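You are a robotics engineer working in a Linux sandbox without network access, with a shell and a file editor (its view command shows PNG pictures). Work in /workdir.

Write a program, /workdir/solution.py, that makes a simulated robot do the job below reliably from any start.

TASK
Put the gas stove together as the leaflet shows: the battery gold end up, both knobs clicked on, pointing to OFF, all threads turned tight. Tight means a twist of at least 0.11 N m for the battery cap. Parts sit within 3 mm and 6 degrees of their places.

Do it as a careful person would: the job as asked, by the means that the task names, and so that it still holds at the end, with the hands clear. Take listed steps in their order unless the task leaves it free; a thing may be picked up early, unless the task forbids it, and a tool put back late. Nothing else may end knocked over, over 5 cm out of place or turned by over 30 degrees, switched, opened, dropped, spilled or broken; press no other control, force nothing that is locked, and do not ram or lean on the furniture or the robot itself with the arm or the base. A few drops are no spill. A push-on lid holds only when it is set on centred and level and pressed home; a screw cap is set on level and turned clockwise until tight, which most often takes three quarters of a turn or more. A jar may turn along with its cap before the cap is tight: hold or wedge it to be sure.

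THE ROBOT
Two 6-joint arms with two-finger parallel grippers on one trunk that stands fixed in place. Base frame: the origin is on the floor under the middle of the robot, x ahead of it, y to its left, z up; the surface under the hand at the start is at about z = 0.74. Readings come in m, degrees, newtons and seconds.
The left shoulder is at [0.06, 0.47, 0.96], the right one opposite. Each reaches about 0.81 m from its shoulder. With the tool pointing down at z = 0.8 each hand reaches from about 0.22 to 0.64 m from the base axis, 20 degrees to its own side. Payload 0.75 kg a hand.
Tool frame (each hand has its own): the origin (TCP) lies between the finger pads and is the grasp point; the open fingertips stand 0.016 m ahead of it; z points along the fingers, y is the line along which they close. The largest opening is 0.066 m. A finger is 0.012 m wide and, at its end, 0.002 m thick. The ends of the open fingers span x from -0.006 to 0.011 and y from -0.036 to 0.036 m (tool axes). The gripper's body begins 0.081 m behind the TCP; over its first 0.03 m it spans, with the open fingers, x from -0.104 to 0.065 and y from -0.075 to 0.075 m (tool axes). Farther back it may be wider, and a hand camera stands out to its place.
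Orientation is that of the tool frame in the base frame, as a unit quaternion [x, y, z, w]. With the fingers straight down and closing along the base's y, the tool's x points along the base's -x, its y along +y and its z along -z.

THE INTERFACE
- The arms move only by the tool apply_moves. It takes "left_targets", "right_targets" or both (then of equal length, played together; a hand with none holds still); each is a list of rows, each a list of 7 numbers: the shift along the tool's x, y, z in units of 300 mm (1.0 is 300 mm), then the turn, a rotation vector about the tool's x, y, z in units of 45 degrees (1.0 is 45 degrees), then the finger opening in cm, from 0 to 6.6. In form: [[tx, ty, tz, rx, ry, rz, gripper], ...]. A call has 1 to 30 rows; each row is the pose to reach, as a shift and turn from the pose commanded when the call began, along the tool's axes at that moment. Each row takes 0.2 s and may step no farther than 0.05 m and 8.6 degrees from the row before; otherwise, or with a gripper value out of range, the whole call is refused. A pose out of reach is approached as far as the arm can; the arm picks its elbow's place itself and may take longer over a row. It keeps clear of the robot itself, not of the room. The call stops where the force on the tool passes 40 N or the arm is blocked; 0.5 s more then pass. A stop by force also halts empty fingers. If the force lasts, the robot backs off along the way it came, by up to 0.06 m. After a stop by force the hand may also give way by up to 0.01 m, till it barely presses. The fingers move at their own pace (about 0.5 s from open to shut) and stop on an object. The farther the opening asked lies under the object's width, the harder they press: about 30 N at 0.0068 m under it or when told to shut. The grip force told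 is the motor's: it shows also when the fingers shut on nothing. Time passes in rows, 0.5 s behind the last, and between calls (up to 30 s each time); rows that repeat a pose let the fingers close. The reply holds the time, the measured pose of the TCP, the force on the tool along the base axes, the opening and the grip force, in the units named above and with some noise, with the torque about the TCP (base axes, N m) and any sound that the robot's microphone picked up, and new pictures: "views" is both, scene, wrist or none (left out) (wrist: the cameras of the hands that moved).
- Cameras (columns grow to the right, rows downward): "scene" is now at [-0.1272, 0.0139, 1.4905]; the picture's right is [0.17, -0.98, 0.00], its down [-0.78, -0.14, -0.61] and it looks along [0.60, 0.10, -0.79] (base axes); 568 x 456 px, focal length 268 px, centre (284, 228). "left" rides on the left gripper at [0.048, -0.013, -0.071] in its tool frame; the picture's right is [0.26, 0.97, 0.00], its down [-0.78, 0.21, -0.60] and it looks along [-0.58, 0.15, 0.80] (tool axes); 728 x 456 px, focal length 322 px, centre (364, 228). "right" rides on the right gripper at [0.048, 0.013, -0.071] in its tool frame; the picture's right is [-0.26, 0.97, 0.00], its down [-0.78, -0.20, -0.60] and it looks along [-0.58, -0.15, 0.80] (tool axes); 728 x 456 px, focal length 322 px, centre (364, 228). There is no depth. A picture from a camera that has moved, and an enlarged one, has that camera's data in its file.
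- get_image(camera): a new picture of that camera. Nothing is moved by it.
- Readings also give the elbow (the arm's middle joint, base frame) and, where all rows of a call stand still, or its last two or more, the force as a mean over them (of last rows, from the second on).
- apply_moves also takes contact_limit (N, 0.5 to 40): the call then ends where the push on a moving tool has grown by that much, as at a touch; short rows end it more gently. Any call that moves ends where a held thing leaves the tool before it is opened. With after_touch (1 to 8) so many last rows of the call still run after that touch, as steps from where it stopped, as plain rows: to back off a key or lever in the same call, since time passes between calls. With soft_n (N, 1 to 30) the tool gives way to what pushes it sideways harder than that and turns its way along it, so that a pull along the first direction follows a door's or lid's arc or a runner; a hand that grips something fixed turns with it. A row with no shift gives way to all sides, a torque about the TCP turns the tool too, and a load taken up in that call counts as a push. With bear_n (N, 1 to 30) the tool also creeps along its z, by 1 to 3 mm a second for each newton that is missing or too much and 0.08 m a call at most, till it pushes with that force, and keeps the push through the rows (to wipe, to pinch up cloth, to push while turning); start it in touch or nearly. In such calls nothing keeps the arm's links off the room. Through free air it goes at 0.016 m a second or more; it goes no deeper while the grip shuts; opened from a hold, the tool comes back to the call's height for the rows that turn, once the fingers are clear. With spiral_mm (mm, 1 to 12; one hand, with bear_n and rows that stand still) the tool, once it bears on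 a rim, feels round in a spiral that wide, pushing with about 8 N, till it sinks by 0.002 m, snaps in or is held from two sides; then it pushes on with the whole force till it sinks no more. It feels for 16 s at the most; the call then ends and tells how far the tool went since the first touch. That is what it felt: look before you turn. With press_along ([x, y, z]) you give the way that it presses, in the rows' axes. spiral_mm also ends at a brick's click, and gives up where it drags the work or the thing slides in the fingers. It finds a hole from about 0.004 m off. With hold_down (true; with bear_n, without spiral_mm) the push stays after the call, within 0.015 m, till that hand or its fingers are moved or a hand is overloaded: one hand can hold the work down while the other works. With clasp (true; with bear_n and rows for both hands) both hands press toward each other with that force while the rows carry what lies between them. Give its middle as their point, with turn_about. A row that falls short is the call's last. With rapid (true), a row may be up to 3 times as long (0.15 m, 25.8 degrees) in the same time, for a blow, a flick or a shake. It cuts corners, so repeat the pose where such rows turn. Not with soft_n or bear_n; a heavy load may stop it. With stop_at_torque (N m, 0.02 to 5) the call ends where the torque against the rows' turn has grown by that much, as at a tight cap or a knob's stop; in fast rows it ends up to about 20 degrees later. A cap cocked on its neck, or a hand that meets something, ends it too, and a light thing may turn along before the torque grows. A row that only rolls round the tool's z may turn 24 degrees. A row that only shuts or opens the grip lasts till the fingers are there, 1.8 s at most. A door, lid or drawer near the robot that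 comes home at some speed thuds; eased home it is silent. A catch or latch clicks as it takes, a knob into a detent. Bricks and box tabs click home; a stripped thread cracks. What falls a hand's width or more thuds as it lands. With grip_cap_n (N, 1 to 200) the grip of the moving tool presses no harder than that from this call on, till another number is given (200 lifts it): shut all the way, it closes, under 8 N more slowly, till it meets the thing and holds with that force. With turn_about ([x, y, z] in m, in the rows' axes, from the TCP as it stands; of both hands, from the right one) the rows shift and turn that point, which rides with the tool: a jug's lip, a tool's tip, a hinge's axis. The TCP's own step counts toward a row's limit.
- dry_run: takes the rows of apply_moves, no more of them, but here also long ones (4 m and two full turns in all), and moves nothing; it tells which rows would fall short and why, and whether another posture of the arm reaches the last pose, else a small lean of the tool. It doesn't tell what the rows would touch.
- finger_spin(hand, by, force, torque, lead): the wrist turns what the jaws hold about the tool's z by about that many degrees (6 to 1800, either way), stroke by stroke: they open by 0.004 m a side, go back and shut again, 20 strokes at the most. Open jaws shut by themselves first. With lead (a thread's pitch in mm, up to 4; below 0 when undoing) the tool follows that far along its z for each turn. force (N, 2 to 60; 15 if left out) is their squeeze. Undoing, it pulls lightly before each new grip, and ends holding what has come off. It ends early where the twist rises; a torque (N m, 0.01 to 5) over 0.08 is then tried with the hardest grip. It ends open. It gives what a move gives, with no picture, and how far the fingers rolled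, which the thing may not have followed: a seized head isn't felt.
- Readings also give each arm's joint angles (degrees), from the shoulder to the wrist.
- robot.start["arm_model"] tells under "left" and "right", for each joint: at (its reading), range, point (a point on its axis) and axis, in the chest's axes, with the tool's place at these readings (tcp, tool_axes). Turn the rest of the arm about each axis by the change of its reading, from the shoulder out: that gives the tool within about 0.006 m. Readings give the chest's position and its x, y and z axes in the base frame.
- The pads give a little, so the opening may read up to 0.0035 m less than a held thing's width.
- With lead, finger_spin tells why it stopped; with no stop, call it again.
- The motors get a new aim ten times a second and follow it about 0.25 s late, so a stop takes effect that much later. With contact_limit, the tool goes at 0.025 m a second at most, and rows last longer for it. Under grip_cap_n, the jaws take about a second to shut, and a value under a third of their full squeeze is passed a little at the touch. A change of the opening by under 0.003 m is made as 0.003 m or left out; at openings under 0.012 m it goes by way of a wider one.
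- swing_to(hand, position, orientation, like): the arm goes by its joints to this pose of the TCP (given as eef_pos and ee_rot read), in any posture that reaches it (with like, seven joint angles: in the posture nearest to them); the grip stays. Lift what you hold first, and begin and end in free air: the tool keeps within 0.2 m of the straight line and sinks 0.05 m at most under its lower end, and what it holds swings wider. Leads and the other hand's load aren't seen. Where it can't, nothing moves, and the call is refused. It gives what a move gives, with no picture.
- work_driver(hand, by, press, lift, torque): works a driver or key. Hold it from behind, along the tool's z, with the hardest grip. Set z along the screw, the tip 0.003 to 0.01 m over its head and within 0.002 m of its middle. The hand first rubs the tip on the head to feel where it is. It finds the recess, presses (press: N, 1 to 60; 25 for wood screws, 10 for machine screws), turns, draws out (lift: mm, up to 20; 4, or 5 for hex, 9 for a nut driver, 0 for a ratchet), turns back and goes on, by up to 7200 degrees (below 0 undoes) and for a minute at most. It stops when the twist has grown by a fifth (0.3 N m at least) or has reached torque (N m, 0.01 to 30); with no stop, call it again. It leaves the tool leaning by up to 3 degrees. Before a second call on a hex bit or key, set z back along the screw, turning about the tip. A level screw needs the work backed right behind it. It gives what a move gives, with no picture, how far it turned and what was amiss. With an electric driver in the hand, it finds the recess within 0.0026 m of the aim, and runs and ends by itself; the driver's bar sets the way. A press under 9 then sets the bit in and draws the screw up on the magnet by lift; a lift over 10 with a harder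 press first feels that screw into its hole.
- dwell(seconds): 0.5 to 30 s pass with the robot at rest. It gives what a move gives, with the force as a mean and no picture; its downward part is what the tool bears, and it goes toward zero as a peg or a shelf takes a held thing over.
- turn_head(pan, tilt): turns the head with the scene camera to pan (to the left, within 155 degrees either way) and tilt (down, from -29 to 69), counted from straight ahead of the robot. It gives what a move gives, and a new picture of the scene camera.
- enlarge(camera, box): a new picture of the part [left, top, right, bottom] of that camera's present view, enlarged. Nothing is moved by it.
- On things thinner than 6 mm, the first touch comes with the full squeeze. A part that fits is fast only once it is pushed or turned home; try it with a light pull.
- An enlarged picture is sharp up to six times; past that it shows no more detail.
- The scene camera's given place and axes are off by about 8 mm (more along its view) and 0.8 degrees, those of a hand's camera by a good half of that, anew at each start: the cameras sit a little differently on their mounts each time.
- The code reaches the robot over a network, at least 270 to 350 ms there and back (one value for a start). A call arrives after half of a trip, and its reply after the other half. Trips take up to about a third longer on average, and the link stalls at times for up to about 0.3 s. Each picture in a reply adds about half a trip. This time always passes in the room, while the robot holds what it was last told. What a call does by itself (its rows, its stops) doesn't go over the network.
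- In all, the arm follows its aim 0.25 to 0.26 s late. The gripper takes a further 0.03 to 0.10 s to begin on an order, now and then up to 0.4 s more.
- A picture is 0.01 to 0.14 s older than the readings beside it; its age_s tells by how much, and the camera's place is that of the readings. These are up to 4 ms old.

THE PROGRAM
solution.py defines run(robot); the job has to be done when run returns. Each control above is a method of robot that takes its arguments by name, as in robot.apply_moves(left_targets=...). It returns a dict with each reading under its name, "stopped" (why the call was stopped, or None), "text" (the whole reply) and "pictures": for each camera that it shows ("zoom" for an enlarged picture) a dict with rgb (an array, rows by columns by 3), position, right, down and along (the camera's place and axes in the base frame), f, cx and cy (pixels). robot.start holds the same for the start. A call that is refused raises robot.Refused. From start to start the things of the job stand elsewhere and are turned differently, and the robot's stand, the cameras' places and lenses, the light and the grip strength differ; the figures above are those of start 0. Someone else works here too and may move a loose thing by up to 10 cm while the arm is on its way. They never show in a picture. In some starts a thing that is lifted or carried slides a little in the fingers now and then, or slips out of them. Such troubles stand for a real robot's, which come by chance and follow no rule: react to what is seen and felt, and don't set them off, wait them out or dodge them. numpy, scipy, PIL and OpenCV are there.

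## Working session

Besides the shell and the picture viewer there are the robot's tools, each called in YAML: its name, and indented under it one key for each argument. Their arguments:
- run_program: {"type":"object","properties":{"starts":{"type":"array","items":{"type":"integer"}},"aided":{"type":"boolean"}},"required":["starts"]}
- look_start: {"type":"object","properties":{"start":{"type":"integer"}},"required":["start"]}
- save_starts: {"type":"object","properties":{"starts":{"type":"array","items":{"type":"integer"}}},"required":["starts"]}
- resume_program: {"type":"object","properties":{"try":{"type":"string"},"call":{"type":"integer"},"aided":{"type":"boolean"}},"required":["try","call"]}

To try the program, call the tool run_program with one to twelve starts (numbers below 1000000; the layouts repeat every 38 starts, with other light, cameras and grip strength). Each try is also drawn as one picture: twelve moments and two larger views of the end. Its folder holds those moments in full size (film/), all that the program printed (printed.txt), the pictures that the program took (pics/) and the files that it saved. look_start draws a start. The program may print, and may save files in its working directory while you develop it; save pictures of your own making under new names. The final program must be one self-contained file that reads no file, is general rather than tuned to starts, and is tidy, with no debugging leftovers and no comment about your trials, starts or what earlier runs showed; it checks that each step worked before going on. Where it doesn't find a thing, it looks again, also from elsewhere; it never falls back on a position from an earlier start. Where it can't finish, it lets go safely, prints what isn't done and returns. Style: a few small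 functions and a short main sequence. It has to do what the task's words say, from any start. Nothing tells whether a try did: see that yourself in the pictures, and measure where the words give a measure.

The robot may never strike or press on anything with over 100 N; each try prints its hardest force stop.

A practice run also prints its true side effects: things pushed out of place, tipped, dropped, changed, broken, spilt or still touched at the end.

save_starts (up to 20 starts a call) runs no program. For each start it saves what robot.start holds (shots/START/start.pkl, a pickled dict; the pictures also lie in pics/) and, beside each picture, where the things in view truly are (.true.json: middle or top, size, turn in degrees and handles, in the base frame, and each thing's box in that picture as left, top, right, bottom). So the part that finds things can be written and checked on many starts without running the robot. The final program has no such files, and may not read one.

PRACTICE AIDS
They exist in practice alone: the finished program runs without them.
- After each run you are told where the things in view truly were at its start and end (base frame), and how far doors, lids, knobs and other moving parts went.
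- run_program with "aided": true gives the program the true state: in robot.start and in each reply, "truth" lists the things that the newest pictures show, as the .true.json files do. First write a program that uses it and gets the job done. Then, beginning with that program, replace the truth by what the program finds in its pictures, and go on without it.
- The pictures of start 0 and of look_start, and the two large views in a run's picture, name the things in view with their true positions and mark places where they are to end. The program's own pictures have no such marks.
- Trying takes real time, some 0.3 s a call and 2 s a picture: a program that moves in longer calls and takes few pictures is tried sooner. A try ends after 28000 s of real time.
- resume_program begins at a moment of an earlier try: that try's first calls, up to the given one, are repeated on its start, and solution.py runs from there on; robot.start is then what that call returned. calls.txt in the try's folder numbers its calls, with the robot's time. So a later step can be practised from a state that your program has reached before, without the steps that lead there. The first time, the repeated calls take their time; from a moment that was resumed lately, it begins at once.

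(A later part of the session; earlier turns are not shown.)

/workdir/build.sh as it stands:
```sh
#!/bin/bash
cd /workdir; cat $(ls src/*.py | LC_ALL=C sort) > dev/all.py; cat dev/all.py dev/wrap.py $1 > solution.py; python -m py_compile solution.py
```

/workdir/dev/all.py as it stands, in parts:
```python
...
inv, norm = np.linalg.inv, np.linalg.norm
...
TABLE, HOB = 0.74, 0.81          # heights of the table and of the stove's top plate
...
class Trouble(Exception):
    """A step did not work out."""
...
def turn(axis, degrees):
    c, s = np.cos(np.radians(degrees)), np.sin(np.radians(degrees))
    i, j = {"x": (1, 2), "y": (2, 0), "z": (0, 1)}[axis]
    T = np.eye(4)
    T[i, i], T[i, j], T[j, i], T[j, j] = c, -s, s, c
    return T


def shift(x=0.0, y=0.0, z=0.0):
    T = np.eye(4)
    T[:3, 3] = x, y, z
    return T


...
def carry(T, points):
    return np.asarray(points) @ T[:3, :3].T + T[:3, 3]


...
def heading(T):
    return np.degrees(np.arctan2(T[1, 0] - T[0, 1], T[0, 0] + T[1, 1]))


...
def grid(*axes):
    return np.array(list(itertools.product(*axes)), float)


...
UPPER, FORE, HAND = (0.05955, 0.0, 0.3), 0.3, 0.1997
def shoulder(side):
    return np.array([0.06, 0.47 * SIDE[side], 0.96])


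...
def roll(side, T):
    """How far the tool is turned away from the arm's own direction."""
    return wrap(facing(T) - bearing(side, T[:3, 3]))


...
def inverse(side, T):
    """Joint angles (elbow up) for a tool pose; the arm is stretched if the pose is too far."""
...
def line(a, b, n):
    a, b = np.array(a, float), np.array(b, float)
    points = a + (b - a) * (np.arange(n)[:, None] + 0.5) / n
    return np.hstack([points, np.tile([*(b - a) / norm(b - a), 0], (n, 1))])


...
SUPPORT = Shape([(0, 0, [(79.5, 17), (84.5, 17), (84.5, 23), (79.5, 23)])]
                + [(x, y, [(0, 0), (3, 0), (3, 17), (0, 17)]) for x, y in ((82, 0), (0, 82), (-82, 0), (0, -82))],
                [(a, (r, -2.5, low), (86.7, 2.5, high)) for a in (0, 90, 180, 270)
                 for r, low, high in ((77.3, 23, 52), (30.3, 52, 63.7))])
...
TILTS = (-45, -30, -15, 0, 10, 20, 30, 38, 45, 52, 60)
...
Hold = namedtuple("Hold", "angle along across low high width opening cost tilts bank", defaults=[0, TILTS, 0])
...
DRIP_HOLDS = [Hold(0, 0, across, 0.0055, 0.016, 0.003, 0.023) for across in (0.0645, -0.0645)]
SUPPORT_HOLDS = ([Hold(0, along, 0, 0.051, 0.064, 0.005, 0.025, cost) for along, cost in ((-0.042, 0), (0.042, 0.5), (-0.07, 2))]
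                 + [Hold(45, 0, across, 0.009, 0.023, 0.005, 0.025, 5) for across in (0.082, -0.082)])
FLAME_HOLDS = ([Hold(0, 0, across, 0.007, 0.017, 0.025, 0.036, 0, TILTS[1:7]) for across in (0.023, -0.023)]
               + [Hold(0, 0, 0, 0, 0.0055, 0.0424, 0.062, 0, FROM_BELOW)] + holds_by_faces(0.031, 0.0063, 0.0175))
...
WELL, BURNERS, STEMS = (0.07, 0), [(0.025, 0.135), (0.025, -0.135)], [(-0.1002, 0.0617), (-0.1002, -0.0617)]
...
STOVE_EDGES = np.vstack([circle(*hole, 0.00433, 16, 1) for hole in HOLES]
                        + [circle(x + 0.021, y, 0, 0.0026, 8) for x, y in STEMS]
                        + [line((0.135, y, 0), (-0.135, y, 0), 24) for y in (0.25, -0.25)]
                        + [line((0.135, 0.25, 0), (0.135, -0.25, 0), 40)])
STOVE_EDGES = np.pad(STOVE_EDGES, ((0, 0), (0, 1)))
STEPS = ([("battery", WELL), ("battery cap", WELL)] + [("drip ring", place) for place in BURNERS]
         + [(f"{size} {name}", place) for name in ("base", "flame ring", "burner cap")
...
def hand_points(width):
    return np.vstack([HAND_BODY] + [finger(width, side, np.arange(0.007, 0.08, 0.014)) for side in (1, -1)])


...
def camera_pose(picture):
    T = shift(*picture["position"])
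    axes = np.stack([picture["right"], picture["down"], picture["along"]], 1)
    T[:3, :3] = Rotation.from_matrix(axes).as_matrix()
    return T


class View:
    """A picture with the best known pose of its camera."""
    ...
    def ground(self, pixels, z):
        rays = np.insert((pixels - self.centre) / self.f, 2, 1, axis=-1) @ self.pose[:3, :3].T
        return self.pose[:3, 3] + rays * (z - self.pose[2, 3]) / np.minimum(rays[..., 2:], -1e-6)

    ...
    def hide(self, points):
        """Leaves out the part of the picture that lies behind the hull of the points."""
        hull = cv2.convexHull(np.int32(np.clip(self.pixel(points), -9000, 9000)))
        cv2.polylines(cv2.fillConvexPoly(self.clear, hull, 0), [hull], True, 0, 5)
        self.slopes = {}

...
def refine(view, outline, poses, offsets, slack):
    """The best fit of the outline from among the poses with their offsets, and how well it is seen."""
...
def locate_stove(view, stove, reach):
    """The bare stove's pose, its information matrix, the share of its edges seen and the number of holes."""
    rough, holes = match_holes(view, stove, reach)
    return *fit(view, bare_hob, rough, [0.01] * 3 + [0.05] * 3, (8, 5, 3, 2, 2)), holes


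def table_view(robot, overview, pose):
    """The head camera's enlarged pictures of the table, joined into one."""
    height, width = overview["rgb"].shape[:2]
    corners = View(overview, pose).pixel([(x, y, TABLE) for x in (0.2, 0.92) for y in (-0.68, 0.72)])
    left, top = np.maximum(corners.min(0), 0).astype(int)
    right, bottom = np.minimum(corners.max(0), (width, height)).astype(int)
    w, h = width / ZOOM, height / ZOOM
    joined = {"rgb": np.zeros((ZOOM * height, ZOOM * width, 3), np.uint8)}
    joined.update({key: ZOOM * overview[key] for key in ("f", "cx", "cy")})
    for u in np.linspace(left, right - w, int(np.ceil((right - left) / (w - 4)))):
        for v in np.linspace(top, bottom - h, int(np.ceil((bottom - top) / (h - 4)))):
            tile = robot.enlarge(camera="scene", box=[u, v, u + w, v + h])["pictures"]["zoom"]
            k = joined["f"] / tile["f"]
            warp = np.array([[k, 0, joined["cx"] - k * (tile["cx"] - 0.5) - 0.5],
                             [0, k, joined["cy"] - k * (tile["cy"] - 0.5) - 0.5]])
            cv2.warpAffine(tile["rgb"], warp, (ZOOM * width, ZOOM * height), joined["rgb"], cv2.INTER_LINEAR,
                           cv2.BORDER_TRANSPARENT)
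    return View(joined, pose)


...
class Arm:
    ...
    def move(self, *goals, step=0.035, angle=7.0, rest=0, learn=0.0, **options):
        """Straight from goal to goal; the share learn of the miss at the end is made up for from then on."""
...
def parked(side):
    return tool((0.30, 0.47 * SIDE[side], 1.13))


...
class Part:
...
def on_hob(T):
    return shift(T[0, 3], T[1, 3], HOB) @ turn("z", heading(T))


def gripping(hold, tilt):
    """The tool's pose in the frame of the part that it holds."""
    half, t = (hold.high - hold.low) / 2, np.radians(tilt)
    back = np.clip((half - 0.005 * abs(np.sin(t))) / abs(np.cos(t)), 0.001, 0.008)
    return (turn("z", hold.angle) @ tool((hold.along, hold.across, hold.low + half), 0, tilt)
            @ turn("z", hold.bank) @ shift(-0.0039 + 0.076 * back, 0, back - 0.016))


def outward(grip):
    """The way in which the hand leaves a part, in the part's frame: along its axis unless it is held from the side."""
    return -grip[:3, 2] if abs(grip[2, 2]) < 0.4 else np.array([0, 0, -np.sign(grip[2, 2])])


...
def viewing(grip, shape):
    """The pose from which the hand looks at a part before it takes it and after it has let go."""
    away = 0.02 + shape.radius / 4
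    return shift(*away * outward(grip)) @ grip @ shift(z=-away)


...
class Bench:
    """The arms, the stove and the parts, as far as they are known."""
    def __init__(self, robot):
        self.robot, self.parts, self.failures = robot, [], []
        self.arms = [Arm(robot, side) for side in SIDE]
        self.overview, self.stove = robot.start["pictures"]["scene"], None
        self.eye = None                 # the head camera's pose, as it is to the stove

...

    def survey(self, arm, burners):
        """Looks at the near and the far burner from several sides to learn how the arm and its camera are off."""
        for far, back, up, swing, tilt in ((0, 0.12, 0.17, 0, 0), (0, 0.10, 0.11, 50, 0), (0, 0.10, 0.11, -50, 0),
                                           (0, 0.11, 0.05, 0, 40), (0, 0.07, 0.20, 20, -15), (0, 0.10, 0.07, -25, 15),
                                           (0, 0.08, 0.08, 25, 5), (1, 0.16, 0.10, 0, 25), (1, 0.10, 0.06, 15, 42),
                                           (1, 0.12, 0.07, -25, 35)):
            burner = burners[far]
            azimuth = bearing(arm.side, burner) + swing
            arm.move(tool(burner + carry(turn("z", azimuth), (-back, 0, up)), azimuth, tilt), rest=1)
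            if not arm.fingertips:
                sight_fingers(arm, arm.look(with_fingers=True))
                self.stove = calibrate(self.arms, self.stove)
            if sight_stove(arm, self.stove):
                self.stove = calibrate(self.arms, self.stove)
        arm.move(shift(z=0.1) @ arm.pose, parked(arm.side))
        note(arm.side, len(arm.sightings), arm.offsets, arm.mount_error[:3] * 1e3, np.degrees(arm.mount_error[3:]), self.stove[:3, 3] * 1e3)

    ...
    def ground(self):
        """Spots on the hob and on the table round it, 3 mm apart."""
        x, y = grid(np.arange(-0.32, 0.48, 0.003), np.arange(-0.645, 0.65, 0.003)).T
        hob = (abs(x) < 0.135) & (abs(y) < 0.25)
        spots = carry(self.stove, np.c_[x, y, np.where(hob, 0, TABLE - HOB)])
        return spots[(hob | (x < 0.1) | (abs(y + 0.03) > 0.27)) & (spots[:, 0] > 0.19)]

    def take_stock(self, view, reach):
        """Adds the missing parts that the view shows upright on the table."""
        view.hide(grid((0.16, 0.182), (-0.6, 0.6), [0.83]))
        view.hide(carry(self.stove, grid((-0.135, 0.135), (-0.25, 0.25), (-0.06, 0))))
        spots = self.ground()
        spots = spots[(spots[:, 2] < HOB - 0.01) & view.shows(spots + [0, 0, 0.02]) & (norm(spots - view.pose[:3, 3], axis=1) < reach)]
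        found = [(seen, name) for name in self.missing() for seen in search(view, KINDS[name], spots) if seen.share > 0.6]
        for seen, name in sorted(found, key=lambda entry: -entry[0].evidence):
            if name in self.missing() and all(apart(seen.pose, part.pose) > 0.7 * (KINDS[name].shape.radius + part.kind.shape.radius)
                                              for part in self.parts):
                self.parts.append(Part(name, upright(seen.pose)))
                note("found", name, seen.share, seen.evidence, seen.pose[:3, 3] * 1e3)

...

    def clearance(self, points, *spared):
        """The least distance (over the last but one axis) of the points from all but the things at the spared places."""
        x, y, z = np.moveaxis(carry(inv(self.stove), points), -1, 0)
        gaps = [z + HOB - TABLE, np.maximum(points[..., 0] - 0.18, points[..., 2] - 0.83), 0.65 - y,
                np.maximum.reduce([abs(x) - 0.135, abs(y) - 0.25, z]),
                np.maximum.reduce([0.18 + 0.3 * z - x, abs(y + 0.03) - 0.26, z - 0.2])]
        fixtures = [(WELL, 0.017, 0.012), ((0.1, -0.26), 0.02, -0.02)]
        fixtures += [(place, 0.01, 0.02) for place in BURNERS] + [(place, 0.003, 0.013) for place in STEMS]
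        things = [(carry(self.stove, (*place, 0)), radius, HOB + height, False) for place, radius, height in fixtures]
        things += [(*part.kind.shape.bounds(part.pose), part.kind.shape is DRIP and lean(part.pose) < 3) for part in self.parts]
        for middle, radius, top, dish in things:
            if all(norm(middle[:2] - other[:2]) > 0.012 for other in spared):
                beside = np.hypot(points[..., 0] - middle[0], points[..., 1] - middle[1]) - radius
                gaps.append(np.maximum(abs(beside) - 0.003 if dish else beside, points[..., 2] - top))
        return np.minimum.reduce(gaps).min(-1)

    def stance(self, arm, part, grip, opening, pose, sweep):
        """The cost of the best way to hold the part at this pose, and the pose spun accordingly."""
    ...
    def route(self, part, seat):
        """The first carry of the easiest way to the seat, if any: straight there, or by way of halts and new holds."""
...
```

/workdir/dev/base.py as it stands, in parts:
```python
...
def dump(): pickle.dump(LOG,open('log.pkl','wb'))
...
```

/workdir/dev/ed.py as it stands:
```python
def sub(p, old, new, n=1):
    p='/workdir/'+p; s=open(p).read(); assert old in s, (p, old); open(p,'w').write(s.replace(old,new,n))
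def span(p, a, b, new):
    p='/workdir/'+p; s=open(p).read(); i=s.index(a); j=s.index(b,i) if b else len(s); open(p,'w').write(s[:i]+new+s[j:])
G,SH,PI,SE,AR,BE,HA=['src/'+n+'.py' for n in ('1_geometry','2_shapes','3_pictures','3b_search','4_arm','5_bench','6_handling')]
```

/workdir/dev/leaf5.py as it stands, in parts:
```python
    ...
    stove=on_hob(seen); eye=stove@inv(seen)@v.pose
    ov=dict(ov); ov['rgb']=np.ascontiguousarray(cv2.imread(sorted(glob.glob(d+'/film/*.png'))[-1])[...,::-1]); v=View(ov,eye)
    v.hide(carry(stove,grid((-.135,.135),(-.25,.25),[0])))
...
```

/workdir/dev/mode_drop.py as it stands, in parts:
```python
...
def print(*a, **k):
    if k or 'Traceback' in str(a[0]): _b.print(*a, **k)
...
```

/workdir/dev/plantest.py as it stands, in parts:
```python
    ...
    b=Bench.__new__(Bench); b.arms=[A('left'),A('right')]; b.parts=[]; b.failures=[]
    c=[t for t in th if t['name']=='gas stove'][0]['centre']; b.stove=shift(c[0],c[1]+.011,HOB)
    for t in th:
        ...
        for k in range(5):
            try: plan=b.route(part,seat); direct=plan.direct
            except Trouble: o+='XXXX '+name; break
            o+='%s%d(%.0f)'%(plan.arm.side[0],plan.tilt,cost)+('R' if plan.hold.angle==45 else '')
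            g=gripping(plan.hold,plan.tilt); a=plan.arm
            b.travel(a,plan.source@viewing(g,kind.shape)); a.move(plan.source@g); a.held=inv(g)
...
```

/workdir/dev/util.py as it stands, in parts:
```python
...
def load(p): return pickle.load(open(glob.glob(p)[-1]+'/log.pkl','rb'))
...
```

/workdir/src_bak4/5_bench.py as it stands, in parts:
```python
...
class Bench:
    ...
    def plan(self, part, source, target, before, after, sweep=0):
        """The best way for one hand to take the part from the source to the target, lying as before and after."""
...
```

View /workdir/pics/a.png

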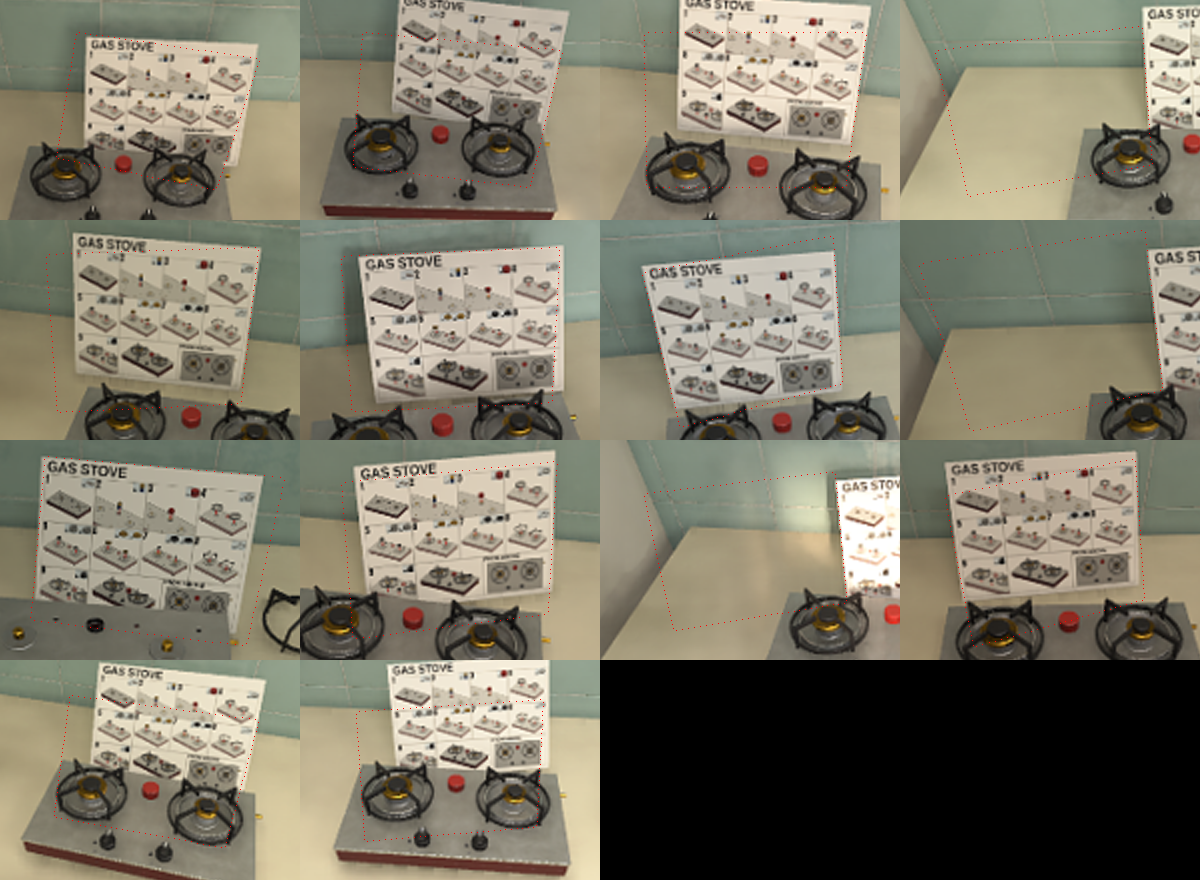

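```bash
cd /workdir; export OMP_NUM_THREADS=1; python -c "
import cv2;print(cv2.imread('runs/023_start117/film/11_924s.png').shape)"; sed -i "s#ov\['rgb'\]=np.ascontiguousarray(cv2.imread(sorted(glob.glob(d+'/film/\*.png'))\[-1\])\[...,::-1\])#ov['rgb']=cv2.resize(np.ascontiguousarray(cv2.imread(sorted(glob.glob(d+'/film/*.png'))[-1])[...,::-1]),(568,456),interpolation=cv2.INTER_AREA)#" dev/leaf5.py; python dev/leaf5.py "(.11,.16,.18,.134)" '023*' '020_start10[3-8]'
```

```text
(400, 640, 3)
103 27  | 0.58 [ 305. -110.] -3 | 0.57 [ 254. -111.] -2 | 0.56 [ 236. -111.] -1 | 0.56 [ 281. -110.] -2 
104 28  | 0.57 [ 329. -110.] -15 | 0.51 [ 281. -108.] -10 | 0.49 [ 259. -107.] -9 | 0.61 [ 304. -108.] -13 
105 29  | 0.47 [391.  -4.] 0 | 0.55 [346.  80.] 3 | 0.45 [354.  79.] 3 | 0.53 [362.  81.] 4 
106 30 (289, -102, 4) | 0.59 [330. -29.] 4 | 0.55 [ 286. -118.] 3 | 0.55 [ 266. -119.] 3 | 0.6 [306. -28.] 4 
107 31  | 0.5 [395.  78.] 0 | 0.52 [355.  72.] 3 | 0.53 [330.  67.] 3 | 0.57 [373.  74.] 3 
108 32  | 0.47 [ 359. -134.] -8 | 0.55 [ 318. -132.] -4 | 0.54 [ 296. -131.] -4 | 0.54 [ 341. -132.] -4 
111 35  | 0.46 [376.  48.] 1 | 0.57 [331. -37.] 1 | 0.59 [309. -39.] 0 | 0.54 [351. -37.] -2 
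112 36  | 0.6 [324. -44.] 6 | 0.55 [ 282. -131.] 4 | 0.54 [ 262. -133.] 4 | 0.61 [301. -42.] 5 
113 37  | 0.58 [ 295. -101.] -6 | 0.58 [ 248. -101.] -5 | 0.48 [ 226. -101.] -6 | 0.6 [ 272. -100.] -6 
114 0  | 0.55 [329.  13.] 20 | 0.54 [281.   9.] 15 | 0.51 [260.   6.] 15 | 0.63 [308.  10.] 18 
115 1  | 0.59 [327.   5.] 14 | 0.62 [278.   4.] 12 | 0.54 [255.   4.] 9 | 0.61 [302.   4.] 13 
116 2  | 0.48 [388.  -9.] 4 | 0.49 [345. -13.] 6 | 0.57 [323. -16.] 6 | 0.51 [359. -12.] 5 
117 3 (270, -18, 3) | 0.59 [305. -25.] 0 | 0.6 [256. -31.] 2 | 0.6 [234.  56.] 2 | 0.6 [281. -27.] 0 
118 4  | 0.59 [321.  39.] 12 | 0.63 [272.  37.] 9 | 0.62 [253.  35.] 8 | 0.63 [297.  38.] 11 
```

View /workdir/pics/a.png

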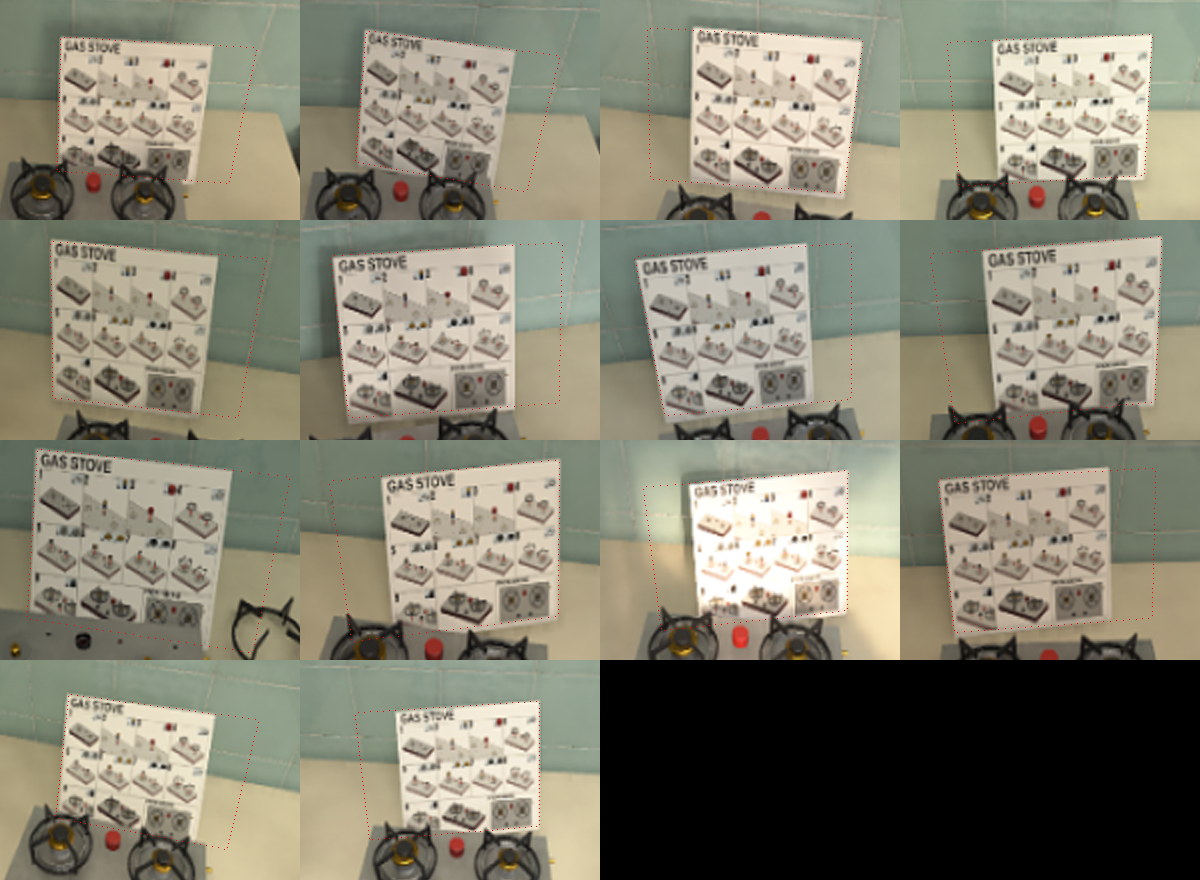

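```bash
cd /workdir; export OMP_NUM_THREADS=1; sed -i "s#(568,456),interpolation=cv2.INTER_AREA)#(730,456),interpolation=cv2.INTER_CUBIC)[:,81:649].copy()#" dev/leaf5.py; python dev/leaf5.py "(.12,.134,.165,.15)" '023*' '020_start10[3-8]'
```

```text
103 27  | 0.84 [294. -99.] -2 | 0.99 [ 279. -100.] -2 | 0.96 [ 252. -100.] -1 | 0.99 [ 264. -100.] -1 
104 28  | 0.9 [325. -91.] -11 | 1.0 [311. -88.] -11 | 1.0 [284. -83.] -11 | 0.99 [296. -85.] -11 
105 29  | 0.92 [377.  23.] 2 | 0.92 [363.  21.] 3 | 0.89 [339.  21.] 2 | 0.98 [353.  21.] 3 
106 30 (289, -102, 4) | 0.82 [319. -99.] 2 | 0.93 [ 305. -100.] 3 | 0.96 [ 277. -101.] 3 | 0.99 [ 289. -101.] 3 
107 31  | 0.81 [381. 122.] 3 | 0.86 [366. 122.] 3 | 0.82 [341. 121.] 3 | 0.98 [355. 122.] 3 
108 32  | 0.83 [353. -83.] -5 | 0.87 [339. -83.] -5 | 0.99 [314. -81.] -5 | 1.0 [325. -82.] -5 
111 35  | 0.85 [365.  44.] -1 | 0.81 [353.  44.] -1 | 0.99 [327.  42.] 0 | 0.99 [338.  43.] 0 
112 36  | 0.8 [ 315. -102.] 3 | 0.95 [ 300. -103.] 3 | 0.96 [ 273. -104.] 3 | 0.99 [ 285. -104.] 3 
113 37  | 0.91 [288. -76.] -3 | 1.0 [273. -74.] -3 | 1.0 [247. -72.] -3 | 1.0 [259. -73.] -3 
114 0  | 0.72 [335. -54.] 16 | 0.84 [322. -57.] 16 | 0.92 [295. -65.] 17 | 0.99 [306. -62.] 17 
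115 1  | 0.8 [326. -59.] 11 | 0.89 [313. -62.] 12 | 0.96 [285. -68.] 12 | 0.98 [297. -66.] 12 
116 2  | 0.83 [371.  43.] 4 | 0.8 [356.  41.] 5 | 0.92 [332.  38.] 6 | 0.99 [345.  39.] 6 
117 3 (270, -18, 3) | 0.93 [301. -17.] 3 | 1.0 [285. -17.] 3 | 0.99 [257. -18.] 3 | 1.0 [270. -18.] 3 
118 4  | 0.79 [316. -17.] 9 | 0.88 [303. -20.] 9 | 0.98 [274. -26.] 9 | 0.98 [287. -24.] 9 
```

```bash
cd /workdir; export OMP_NUM_THREADS=1; python - <<'E'
exec(open('/workdir/dev/ed.py').read())
span(SH,'SUPPORT_HOLDS = (','FLAME_HOLDS','''SUPPORT_HOLDS = [Hold(0, along, 0, 0.051, 0.064, 0.005, 0.025, cost) for along, cost in ((-0.042, 0), (0.042, 0.5), (-0.07, 2))]
''')
sub(SH,'STEPS = (','''LEAFLET = np.array([(0, 0.21, 0), (0.15, 0.21, 0.265), (0.15, -0.21, 0.265), (0, -0.21, 0)])   # its corners, from its foot
STEPS = (''')
sub(PI,'def table_view(','''def locate_leaflet(view, stove):
    """The pose, as it is to the stove, of the leaflet that leans behind it, and how well it is seen."""
    edges = np.pad(np.vstack([line(a, b, 30) for a, b in zip(LEAFLET, np.roll(LEAFLET, 1, 0))]), ((0, 0), (0, 1)))
    poses = [stove @ shift(0.22, 0, TABLE - HOB) @ turn("z", angle) for angle in range(-24, 25, 2)]
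    offsets = grid(np.arange(-0.1, 0.1, 0.004), np.arange(-0.2, 0.2, 0.004), [0])
    view.hide(carry(stove, STOVE_EDGES[:, :3]))
    pose, share = refine(view, lambda eye: edges, poses, offsets, [0.01, 0.01, 0.002, 0.002, 0.002, 0.05])
    return inv(stove) @ pose, share


def table_view(''')
span(BE,'        self.overview, self.stove = robot.start','    def survey(','''        self.overview = self.eye = None         # the head camera's first picture, and its pose as it is to the stove
        self.stove = self.leaflet = None

    def find_stove(self):
        """Finds the stove and the leaflet with the head camera, and sets the arms and all cameras right by the stove."""
        for arm in self.arms:
            arm.move(parked(arm.side))
        for tilt in (None, 45, 60, 52):
            reply = self.robot.turn_head(pan=0, tilt=tilt) if tilt else self.robot.get_image(camera="scene")
            self.overview = reply["pictures"]["scene"]
            view = table_view(self.robot, self.overview, camera_pose(self.overview))
            seen, _, _, holes = locate_stove(view, shift(0.5, 0, HOB), 0.4)
            self.stove, eye = on_hob(seen), inv(seen) @ view.pose
            self.leaflet, share = locate_leaflet(View(self.overview, self.stove @ eye), self.stove)
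            note("leaflet", share, self.leaflet[:3, 3] * 1e3, heading(self.leaflet))
            if holes >= 6 and share > 0.6:
                break
        if holes < 6:
            raise Trouble("the stove is not in sight")
        for arm, burners in zip(self.arms, (BURNERS, BURNERS[::-1])):
            self.survey(arm, carry(self.stove, np.pad(burners, ((0, 0), (0, 1)))))
        self.eye = self.stove @ eye

''')
sub(BE,'''        return spots[(hob | (x < 0.1) | (abs(y + 0.03) > 0.27)) & (spots[:, 0] > 0.19)]''','''        return spots[(hob | (self.leaflet_gap(spots) > 0.01)) & (spots[:, 0] > 0.19)]''')
sub(BE,'''        spots = self.ground()
        spots = spots[(spots[:, 2] < HOB - 0.01)''','''        view.hide(carry(self.stove @ self.leaflet, LEAFLET))
        spots = self.ground()
        spots = spots[(spots[:, 2] < HOB - 0.01)''')
sub(BE,'''    def clearance(self''','''    def leaflet_gap(self, points):
        x, y, z = np.moveaxis(carry(inv(self.stove @ self.leaflet), points), -1, 0)
        return np.maximum.reduce([0.49 * z - 0.87 * x, abs(y) - 0.21, z - 0.265]) - 0.005

    def clearance(self''')
sub(BE,'''                np.maximum.reduce([abs(x) - 0.135, abs(y) - 0.25, z]),
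                np.maximum.reduce([0.18 + 0.3 * z - x, abs(y + 0.03) - 0.26, z - 0.2])]''','''                np.maximum.reduce([abs(x) - 0.135, abs(y) - 0.25, z]), self.leaflet_gap(points)]''')
E
./build.sh; cat dev/ed.py; sed -n 40,60p dev/plantest.py
cat > dev/leaf6.py <<'E'
import sys,json,pickle,glob
exec(open('/workdir/dev/all.py').read())
def note(*a): pass
out={}
for s in range(38):
    p=pickle.load(open(f'/workdir/shots/{s}/start.pkl','rb'))['pictures']['scene']
    c=[t for t in json.load(open(f'/workdir/shots/{s}/pics/000_scene.true.json'))['things'] if t['name']=='gas stove'][0]['centre']
    T,share=locate_leaflet(View(p,camera_pose(p)),shift(c[0],c[1]+.011,HOB)); out[s]=T
    print(s,round(share,2),(T[:2,3]*1e3).round(),round(heading(T)),end=' | ')
pickle.dump(out,open('/workdir/dev/leaflets.pkl','wb'))
E
python dev/leaf6.py
```

```text
def sub(p, old, new, n=1):
    p='/workdir/'+p; s=open(p).read(); assert old in s, (p, old); open(p,'w').write(s.replace(old,new,n))
def span(p, a, b, new):
    p='/workdir/'+p; s=open(p).read(); i=s.index(a); j=s.index(b,i) if b else len(s); open(p,'w').write(s[:i]+new+s[j:])
G,SH,PI,SE,AR,BE,HA=['src/'+n+'.py' for n in ('1_geometry','2_shapes','3_pictures','3b_search','4_arm','5_bench','6_handling')]
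            if direct: break
        part.fitted=True; part.pose=seat; out.append(o)
    print(s,' '.join(out),round(time.time()-t0),flush=True)
0 0.8 [ 217. -103.] 16 | 1 0.73 [211. -95.] 12 | 2 0.74 [264.  37.] 7 | 3 0.67 [200. -16.] 3 | 4 0.69 [209.  -7.] 12 | 5 0.7 [233. -94.] -8 | 6 0.78 [258.  42.] 1 | 7 0.69 [241. -11.] -5 | 8 0.58 [226. -15.] -6 | 9 0.94 [248.   2.] -2 | 10 0.61 [216. -70.] -9 | 11 0.64 [179.   0.] 14 | 12 0.58 [245.  64.] 3 | 13 0.69 [262. -55.] -2 | 14 0.61 [278. -92.] -1 | 15 0.69 [208.  65.] -3 | 16 0.69 [279. 122.] 1 | 17 0.56 [240.  72.] -16 | 18 0.69 [230. 101.] -14 | 19 0.67 [167. -50.] 1 | 20 0.75 [204. -35.] -10 | 21 0.6 [229.  13.] 6 | 22 0.53 [254.  62.] -6 | 23 0.67 [203. -27.] -4 | 24 0.69 [236.  65.] -1 | 25 0.62 [128. 138.] -4 | 26 0.71 [154.  -8.] -13 | 27 0.7 [187. -90.] -2 | 28 0.71 [173. -60.] -12 | 29 0.73 [238.  18.] 3 | 30 0.74 [216. -85.] 2 | 31 0.76 [262. 131.] 2 | 32 0.71 [219. -86.] -3 | 33 0.74 [282.  23.] -1 | 34 0.64 [234. 118.] 5 | 35 0.42 [317.  70.] -9 | 36 0.62 [ 205. -110.] 6 | 37 0.66 [131. -76.] -5 | 
```

```bash
cd /workdir; export OMP_NUM_THREADS=1; python - <<'E'
import pickle,numpy as np
o=pickle.load(open('dev/leaflets.pkl','rb'))
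o[35][:3,:3]=np.eye(3); o[35][:2,3]=.242,.043
for T in o.values(): T[0,3]=max(T[0,3],.16)
pickle.dump(o,open('dev/leaflets.pkl','wb'))
s=open('dev/plantest.py').read()
s=s.replace("b.stove=shift(c[0],c[1]+.011,HOB)","b.stove=shift(c[0],c[1]+.011,HOB); b.leaflet=pickle.load(open('/workdir/dev/leaflets.pkl','rb'))[s]")
s=s.replace("""            try: plan=b.route(part,seat); direct=plan.direct
            except Trouble: o+='XXXX '+name; break
""","""            plan=b.route(part,seat)
            if not plan: o+='XXXX '+name; break
            direct=plan.direct
""")
open('dev/plantest.py','w').write(s)
E
(python dev/plantest.py $(seq 0 18) > /tmp/a.txt &  python dev/plantest.py $(seq 19 37) > /tmp/b.txt; wait); cat /tmp/a.txt /tmp/b.txt | awk '{print $1,$2,$3,$4,$5,"..",$12,$13,$14,$15}' | cut -c1-150; grep -c '!!' /tmp/a.txt /tmp/b.txt; grep -c XXX /tmp/a.txt /tmp/b.txt
```

```text
0 l20(2) l10(2) l0(0) r10(0) .. l30(2) r20(1) l10(1) l0(1)
1 l30(4) l30(2) l0(0) r10(0) .. l30(2) r30(2) l0(1) r10(1)
2 r30(4) r30(2) l10(0) r0(0) .. l10(1) r30(3) l20(1) r0(1)
3 l20(2) l10(1) l0(0) r10(0) .. l10(0) r10(1) l10(1) l10(0)
4 l30(4) l38(3) l0(0) r10(0) .. l20(1) r10(1) l0(0) l10(2)
5 l20(3) l10(2) l0(0) r10(0) .. l38(4) r10(1) l10(0) l0(1)
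6 l52(7) r52(6) l10(1) r10(1) .. l38(3) r30(2) l10(1) r-15(2)
7 l20(3) l20(4) l0(0) r0(0) .. l10(0) r10(0) l-15(2) r10(1)
8 l20(3) r38(3) l0(0) r0(0) .. l30(2) r10(1) l0(1) r10(3)
9 r52(7) l52(6) l10(1) r10(1) .. l30(2) r20(1) l10(2) r10(1)
10 r30(3) r30(3) l0(0) r0(0) .. l0(0) r0(0) l-15(2) r0(1)
11 l20(3) l20(4) l0(0) r0(0) .. l20(1) r10(0) l0(1) r10(0)
12 r38(5) l38(5) l10(1) r10(0) .. l30(2) r10(0) l10(0) r0(1)
13 r38(5) l38(4) l10(0) r10(0) .. l38(4) r30(2) l0(4) r0(1)
14 l45(6) r30(2) l10(0) r0(0) .. l38(4) r20(1) l-15(2) r0(0)
15 l38(5) l38(4) l10(0) r20(2) .. l20(1) r38(3) l0(0) l-15(6)r30(2)
16 r38(5) r38(4) l10(0) r10(0) .. l10(0) r20(1) l0(1) r0(1)
17 l52(7) l52(6) l10(1) r10(1) .. l38(3) r30(2) l10(1) l0(4)r10(1)
18 l30(4) l30(5) l0(0) r0(0) .. l10(1) r30(2) l0(1) r0(1)
19 l20(3) l20(3) l0(0) r0(0) .. l10(1) r20(1) l0(0) r10(1)
20 l10(2) l10(2) l0(0) r20(1) .. l30(2) r30(2) l10(0) l0(1)
21 l20(3) l10(2) l0(0) r10(0) .. l20(1) r30(2) l0(1) l0(1)
22 l30(4) l30(2) l0(0) r10(0) .. l30(3) r10(1) l0(1) r20(1)
23 l45(6) r30(2) l10(1) r0(0) .. l20(1) r30(2) l20(1) r0(1)
24 l20(3) l20(4) l0(0) r0(0) .. l10(1) r10(1) l0(1) r10(1)
25 r30(4) r30(2) l10(0) r0(0) .. l10(1) r20(1) l20(1) r0(0)
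26 l20(2) l10(1) l0(0) r10(0) .. l10(0) r20(2) l0(0) l0(1)
27 l38(5) r38(3) l10(0) r10(0) .. l38(4) r20(1) l0(0) l20(8)r0(0)
28 r38(5) l38(3) l10(0) r10(0) .. l20(1) r20(1) l0(1) r-15(6)r0(0)
29 l30(3) l30(2) l0(0) r20(1) .. l10(0) r38(3) l10(0) l0(7)l10(1)
30 r38(4) r30(2) l10(0) r0(0) .. l30(2) r10(1) l-15(6)l10(1) r10(2)
31 l10(2) l10(3) l0(0) r10(0) .. l10(1) r30(2) l0(1) r20(3)
32 r30(4) r30(2) l10(0) r0(0) .. XXXX pan support r10(0)
33 l10(3) l10(2) l0(0) r10(0) .. l20(1) r30(2) l0(1) l0(1)
34 l30(3) r30(5) l0(0) r0(0) .. l0(0) r0(0) l0(2) r0(1)
35 l45(7) r30(2) l10(0) r0(0) .. l38(4) r20(1) l10(1) r0(0)
36 r45(6) r30(2) l10(1) r0(0) .. l20(1) r20(1) l20(1) r10(1)
37 l30(3) l30(2) l0(0) r20(1) .. l10(1) r30(2) l0(0) l10(1)
/tmp/a.txt:0
/tmp/b.txt:0
/tmp/a.txt:0
/tmp/b.txt:1
```

```bash
cd /workdir; export OMP_NUM_THREADS=1; grep -E "found pan|plan pan" runs/020_start108/notes.txt | cut -c1-170; cat > dev/suptest.py <<'E'
import sys,json,pickle
exec(open('/workdir/dev/all.py').read())
np.set_printoptions(suppress=True,linewidth=200,precision=0)
def note(*a): pass
class A:
    def __init__(s,side): s.side=side
s=int(sys.argv[1]); th=json.load(open(f'/workdir/shots/{s}/pics/000_scene.true.json'))['things']
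b=Bench.__new__(Bench); b.arms=[A('left'),A('right')]; b.failures=[]
c=[t for t in th if t['name']=='gas stove'][0]['centre']; b.stove=shift(c[0],c[1]+.011,HOB); b.leaflet=pickle.load(open('/workdir/dev/leaflets.pkl','rb'))[s]
t=max([t for t in th if t['name']=='pan support'],key=lambda t:t['centre'][1]); print(c,t['centre'],t['yaw'])
part=Part('pan support',shift(*t['centre'][:2],TABLE)@turn('z',t['yaw']+45)); b.parts=[part]
for hold in SUPPORT_HOLDS[:3]:
    for tilt in (20,30,38,45,52,60):
        g=gripping(hold,tilt)
        for a in range(0,360,90):
            F=part.pose@turn('z',a)
            if abs(roll('left',F@g))>70: continue
            o=[]
            for T in (g,shift(*0.03*outward(g))@g,viewing(g,SUPPORT)):
                W=F@T; o.append((round(norm(W[:3,3]-HAND*W[:3,2]-shoulder('left')),3),inverse('left',W)[[1,3,4]],round(1e3*b.clearance(carry(W,hand_points(.025)),part.pose[:3,3]))))
            if o[0][0]<.61: print(hold.along,tilt,round(roll('left',F@g)),*o)
E
python dev/suptest.py 32 | sed 's/array//g; s/np.float64//g'
```

```text
[66] found pan support 0.86 248.03 [ 655.24 -479.    740.05]
[66] found pan support 0.84 211.79 [767.75 379.95 740.  ]
[479] plan pan support left relay 10.2 (0, -0.07, 0) 45 [767.75 379.95 740.  ] 0 [511.45 404.8  740.  ] 0
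[497] plan pan support left direct 0.7 (0, -0.042, 0) 10 [511.45 404.8  740.  ] 0 [539.78  90.08 803.  ] 0
[527] plan pan support right direct 0.5 (0, -0.042, 0) 10 [ 655.24 -479.    740.05] 0 [ 542.63 -179.91  803.  ] 0
[0.515, -0.061, 0.785] [0.77, 0.372, 0.772] 86.0
-0.042 38 -44 ((0.6), ([ 70., -34.,  61.]), 32) ((0.601), ([ 68., -33.,  64.]), 32) ((0.59), ([ 58., -34.,  64.]), 12)
-0.042 45 -44 ((0.588), ([ 66., -45.,  54.]), 20) ((0.588), ([ 63., -43.,  56.]), 20) ((0.574), ([ 54., -44.,  57.]), -2)
-0.042 45 52 ((0.609), ([72., 44., 64.]), 48) ((0.61), ([69., 43., 67.]), 54) ((0.599), ([65., 43., 71.]), 70)
-0.042 52 -44 ((0.578), ([ 64., -57.,  50.]), 11) ((0.577), ([ 61., -55.,  52.]), 11) ((0.56), ([ 53., -56.,  53.]), -13)
-0.042 52 52 ((0.602), ([74., 53., 63.]), 30) ((0.601), ([71., 51., 65.]), 51) ((0.589), ([62., 53., 66.]), 54)
-0.042 60 -44 ((0.57), ([ 65., -71.,  49.]), 4) ((0.568), ([ 61., -69.,  50.]), 4) ((0.549), ([ 53., -70.,  52.]), -23)
-0.042 60 52 ((0.597), ([74., 64., 61.]), 9) ((0.595), ([70., 63., 62.]), 39) ((0.58), ([61., 64., 64.]), 41)
-0.07 30 -45 ((0.598), ([ 68., -26.,  66.]), 26) ((0.6), ([ 66., -25.,  69.]), 26) ((0.594), ([ 58., -25.,  71.]), 10)
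-0.07 38 -45 ((0.583), ([ 62., -37.,  56.]), 10) ((0.584), ([ 60., -36.,  59.]), 10) ((0.574), ([ 52., -36.,  61.]), -9)
-0.07 38 54 ((0.605), ([71., 36., 68.]), 38) ((0.607), ([68., 36., 70.]), 47) ((0.6), ([63., 35., 75.]), 79)
-0.07 45 -45 ((0.572), ([ 61., -48.,  51.]), -1) ((0.572), ([ 58., -46.,  54.]), -1) ((0.559), ([ 50., -47.,  56.]), -23)
-0.07 45 54 ((0.597), ([70., 45., 64.]), 34) ((0.597), ([67., 44., 67.]), 40) ((0.588), ([59., 45., 68.]), 70)
-0.07 52 -46 ((0.563), ([ 60., -60.,  50.]), -10) ((0.562), ([ 57., -58.,  51.]), -10) ((0.546), ([ 49., -58.,  53.]), -35)
-0.07 52 54 ((0.59), ([69., 55., 62.]), 30) ((0.59), ([66., 54., 63.]), 34) ((0.578), ([58., 54., 65.]), 54)
-0.07 60 -46 ((0.555), ([ 61., -74.,  50.]), -17) ((0.553), ([ 57., -72.,  51.]), -17) ((0.535), ([ 50., -71.,  54.]), -45)
-0.07 60 54 ((0.585), ([69., 66., 61.]), 9) ((0.583), ([66., 65., 62.]), 34) ((0.57), ([58., 65., 65.]), 36)
```

```bash
cd /workdir; export OMP_NUM_THREADS=1; cat > dev/supmc.py <<'E'
import sys,json,pickle
exec(open('/workdir/dev/all.py').read())
def note(*a): pass
class A:
    def __init__(s,side): s.side=side
rng=np.random.default_rng(0); LF=pickle.load(open('/workdir/dev/leaflets.pkl','rb'))
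H=[Hold(0, along, 0, 0.051, 0.064, 0.005, 0.025, 0) for along in (-.042,.042,-.07,-.08)]
R=float(sys.argv[1]); tot=0; bad=[[],[],[]]
for s in range(38):
    th=json.load(open(f'/workdir/shots/{s}/pics/000_scene.true.json'))['things']
    b=Bench.__new__(Bench); b.arms=[A('left'),A('right')]; b.failures=[]
    c=[t for t in th if t['name']=='gas stove'][0]['centre']; b.stove=shift(c[0],c[1]+.011,HOB); b.leaflet=LF[s]
    for t in [t for t in th if t['name']=='pan support']:
        arm=b.arms[t['centre'][1]<0]
        for k in range(8):
            a=rng.uniform(0,6.3); r=R*rng.uniform(.3,1)
            part=Part('pan support',shift(t['centre'][0]+r*np.cos(a),t['centre'][1]+r*np.sin(a),TABLE)@turn('z',t['yaw']+45+rng.normal()*(2 if R<.02 else 30))); b.parts=[]
            if b.clearance(carry(shift(z=.02)@part.pose,SUPPORT.edges[:,:3]))<.002 or part.pose[0,3]>c[0]+.3: continue
            b.parts=[part]; tot+=1
            ok=[any(b.stance(arm,part,gripping(h,tl),.025,part.pose,0)[0]<np.inf for tl in TILTS[3:][::-1]) for h in H]
            for n in (2,3,4):
                if not any(ok[:n]): bad[n-2].append(s)
print(R,tot,[len(x) for x in bad],bad[1],bad[2])
E
python dev/supmc.py 0.012 & python dev/supmc.py 0.1; wait
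```

```text
0.1 518 [12, 9, 8] [2, 2, 6, 6, 6, 13, 13, 15, 32] [2, 6, 6, 6, 13, 13, 15, 32]
0.012 597 [4, 2, 1] [32, 32] [32]
```

```bash
cd /workdir; export OMP_NUM_THREADS=1; for f in $(grep -l "plan pan support.*(0, -0.07" runs/0{1[4-9],2}*/notes.txt); do grep -A12 "plan pan support.*(0, -0.07" $f | grep -E "held|TROUBLE" | head -1 | sed "s#^#$f#" | cut -c1-150; done; sed -i 's/H=\[Hold(0, along, 0, 0.051, 0.064, 0.005, 0.025, 0) for along in (-.042,.042,-.07,-.08)\]/H=[Hold(0, along, 0, 0.051, 0.064, 0.005, 0.025, 0) for along in (-.042,.042,-.07)]+[Hold(0,-.078,0,.051,.064,.005,.025,3,range(24,61,4))]/; s/for tl in TILTS\[3:\]\[::-1\]/for tl in h.tilts[::-1]/; s/range(8)/range(16)/' dev/supmc.py; python dev/supmc.py 0.012 & python dev/supmc.py 0.1; wait
```

```text
runs/014_start7/notes.txt[617]   held 0.57 [0.75 0.63 0.83] [ 0.33 -1.07  0.14]
runs/016_start92/notes.txt[939]   held 0.4 [-4.5  -0.41 -1.66] [0.64 0.88 0.06]
runs/017_start13/notes.txt[858]   held 0.64 [0.91 1.06 1.87] [ 0.4  -1.42  0.38]
runs/017_start4/notes.txt[804]   held 0.15 [ 1.21  0.35 -1.02] [ 0.7  -0.36  0.47]
runs/017_start6/notes.txt[649]   held 0.6 [-0.8  -0.46  0.82] [ 0.15  0.15 -0.29]
runs/017_start8/notes.txt[726]   held 0.54 [0.69 0.67 1.15] [ 0.83 -0.69  0.11]
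runs/020_start108/notes.txt[490]   held 0.74 [-0.34 -0.21  0.28] [-0.32  0.11 -0.04]
runs/023_start114/notes.txt[708]   held 0.51 [-1.01 -0.15 -0.33] [ 0.41  0.73 -0.15]
0.012 1191 [11, 7, 3] [32, 32, 32, 32, 32, 32, 32] [32, 32, 32]
0.1 1046 [22, 13, 12] [1, 6, 6, 6, 13, 17, 17, 17, 17, 22, 22, 32, 32] [1, 6, 6, 6, 13, 17, 17, 17, 22, 22, 32, 32]
```

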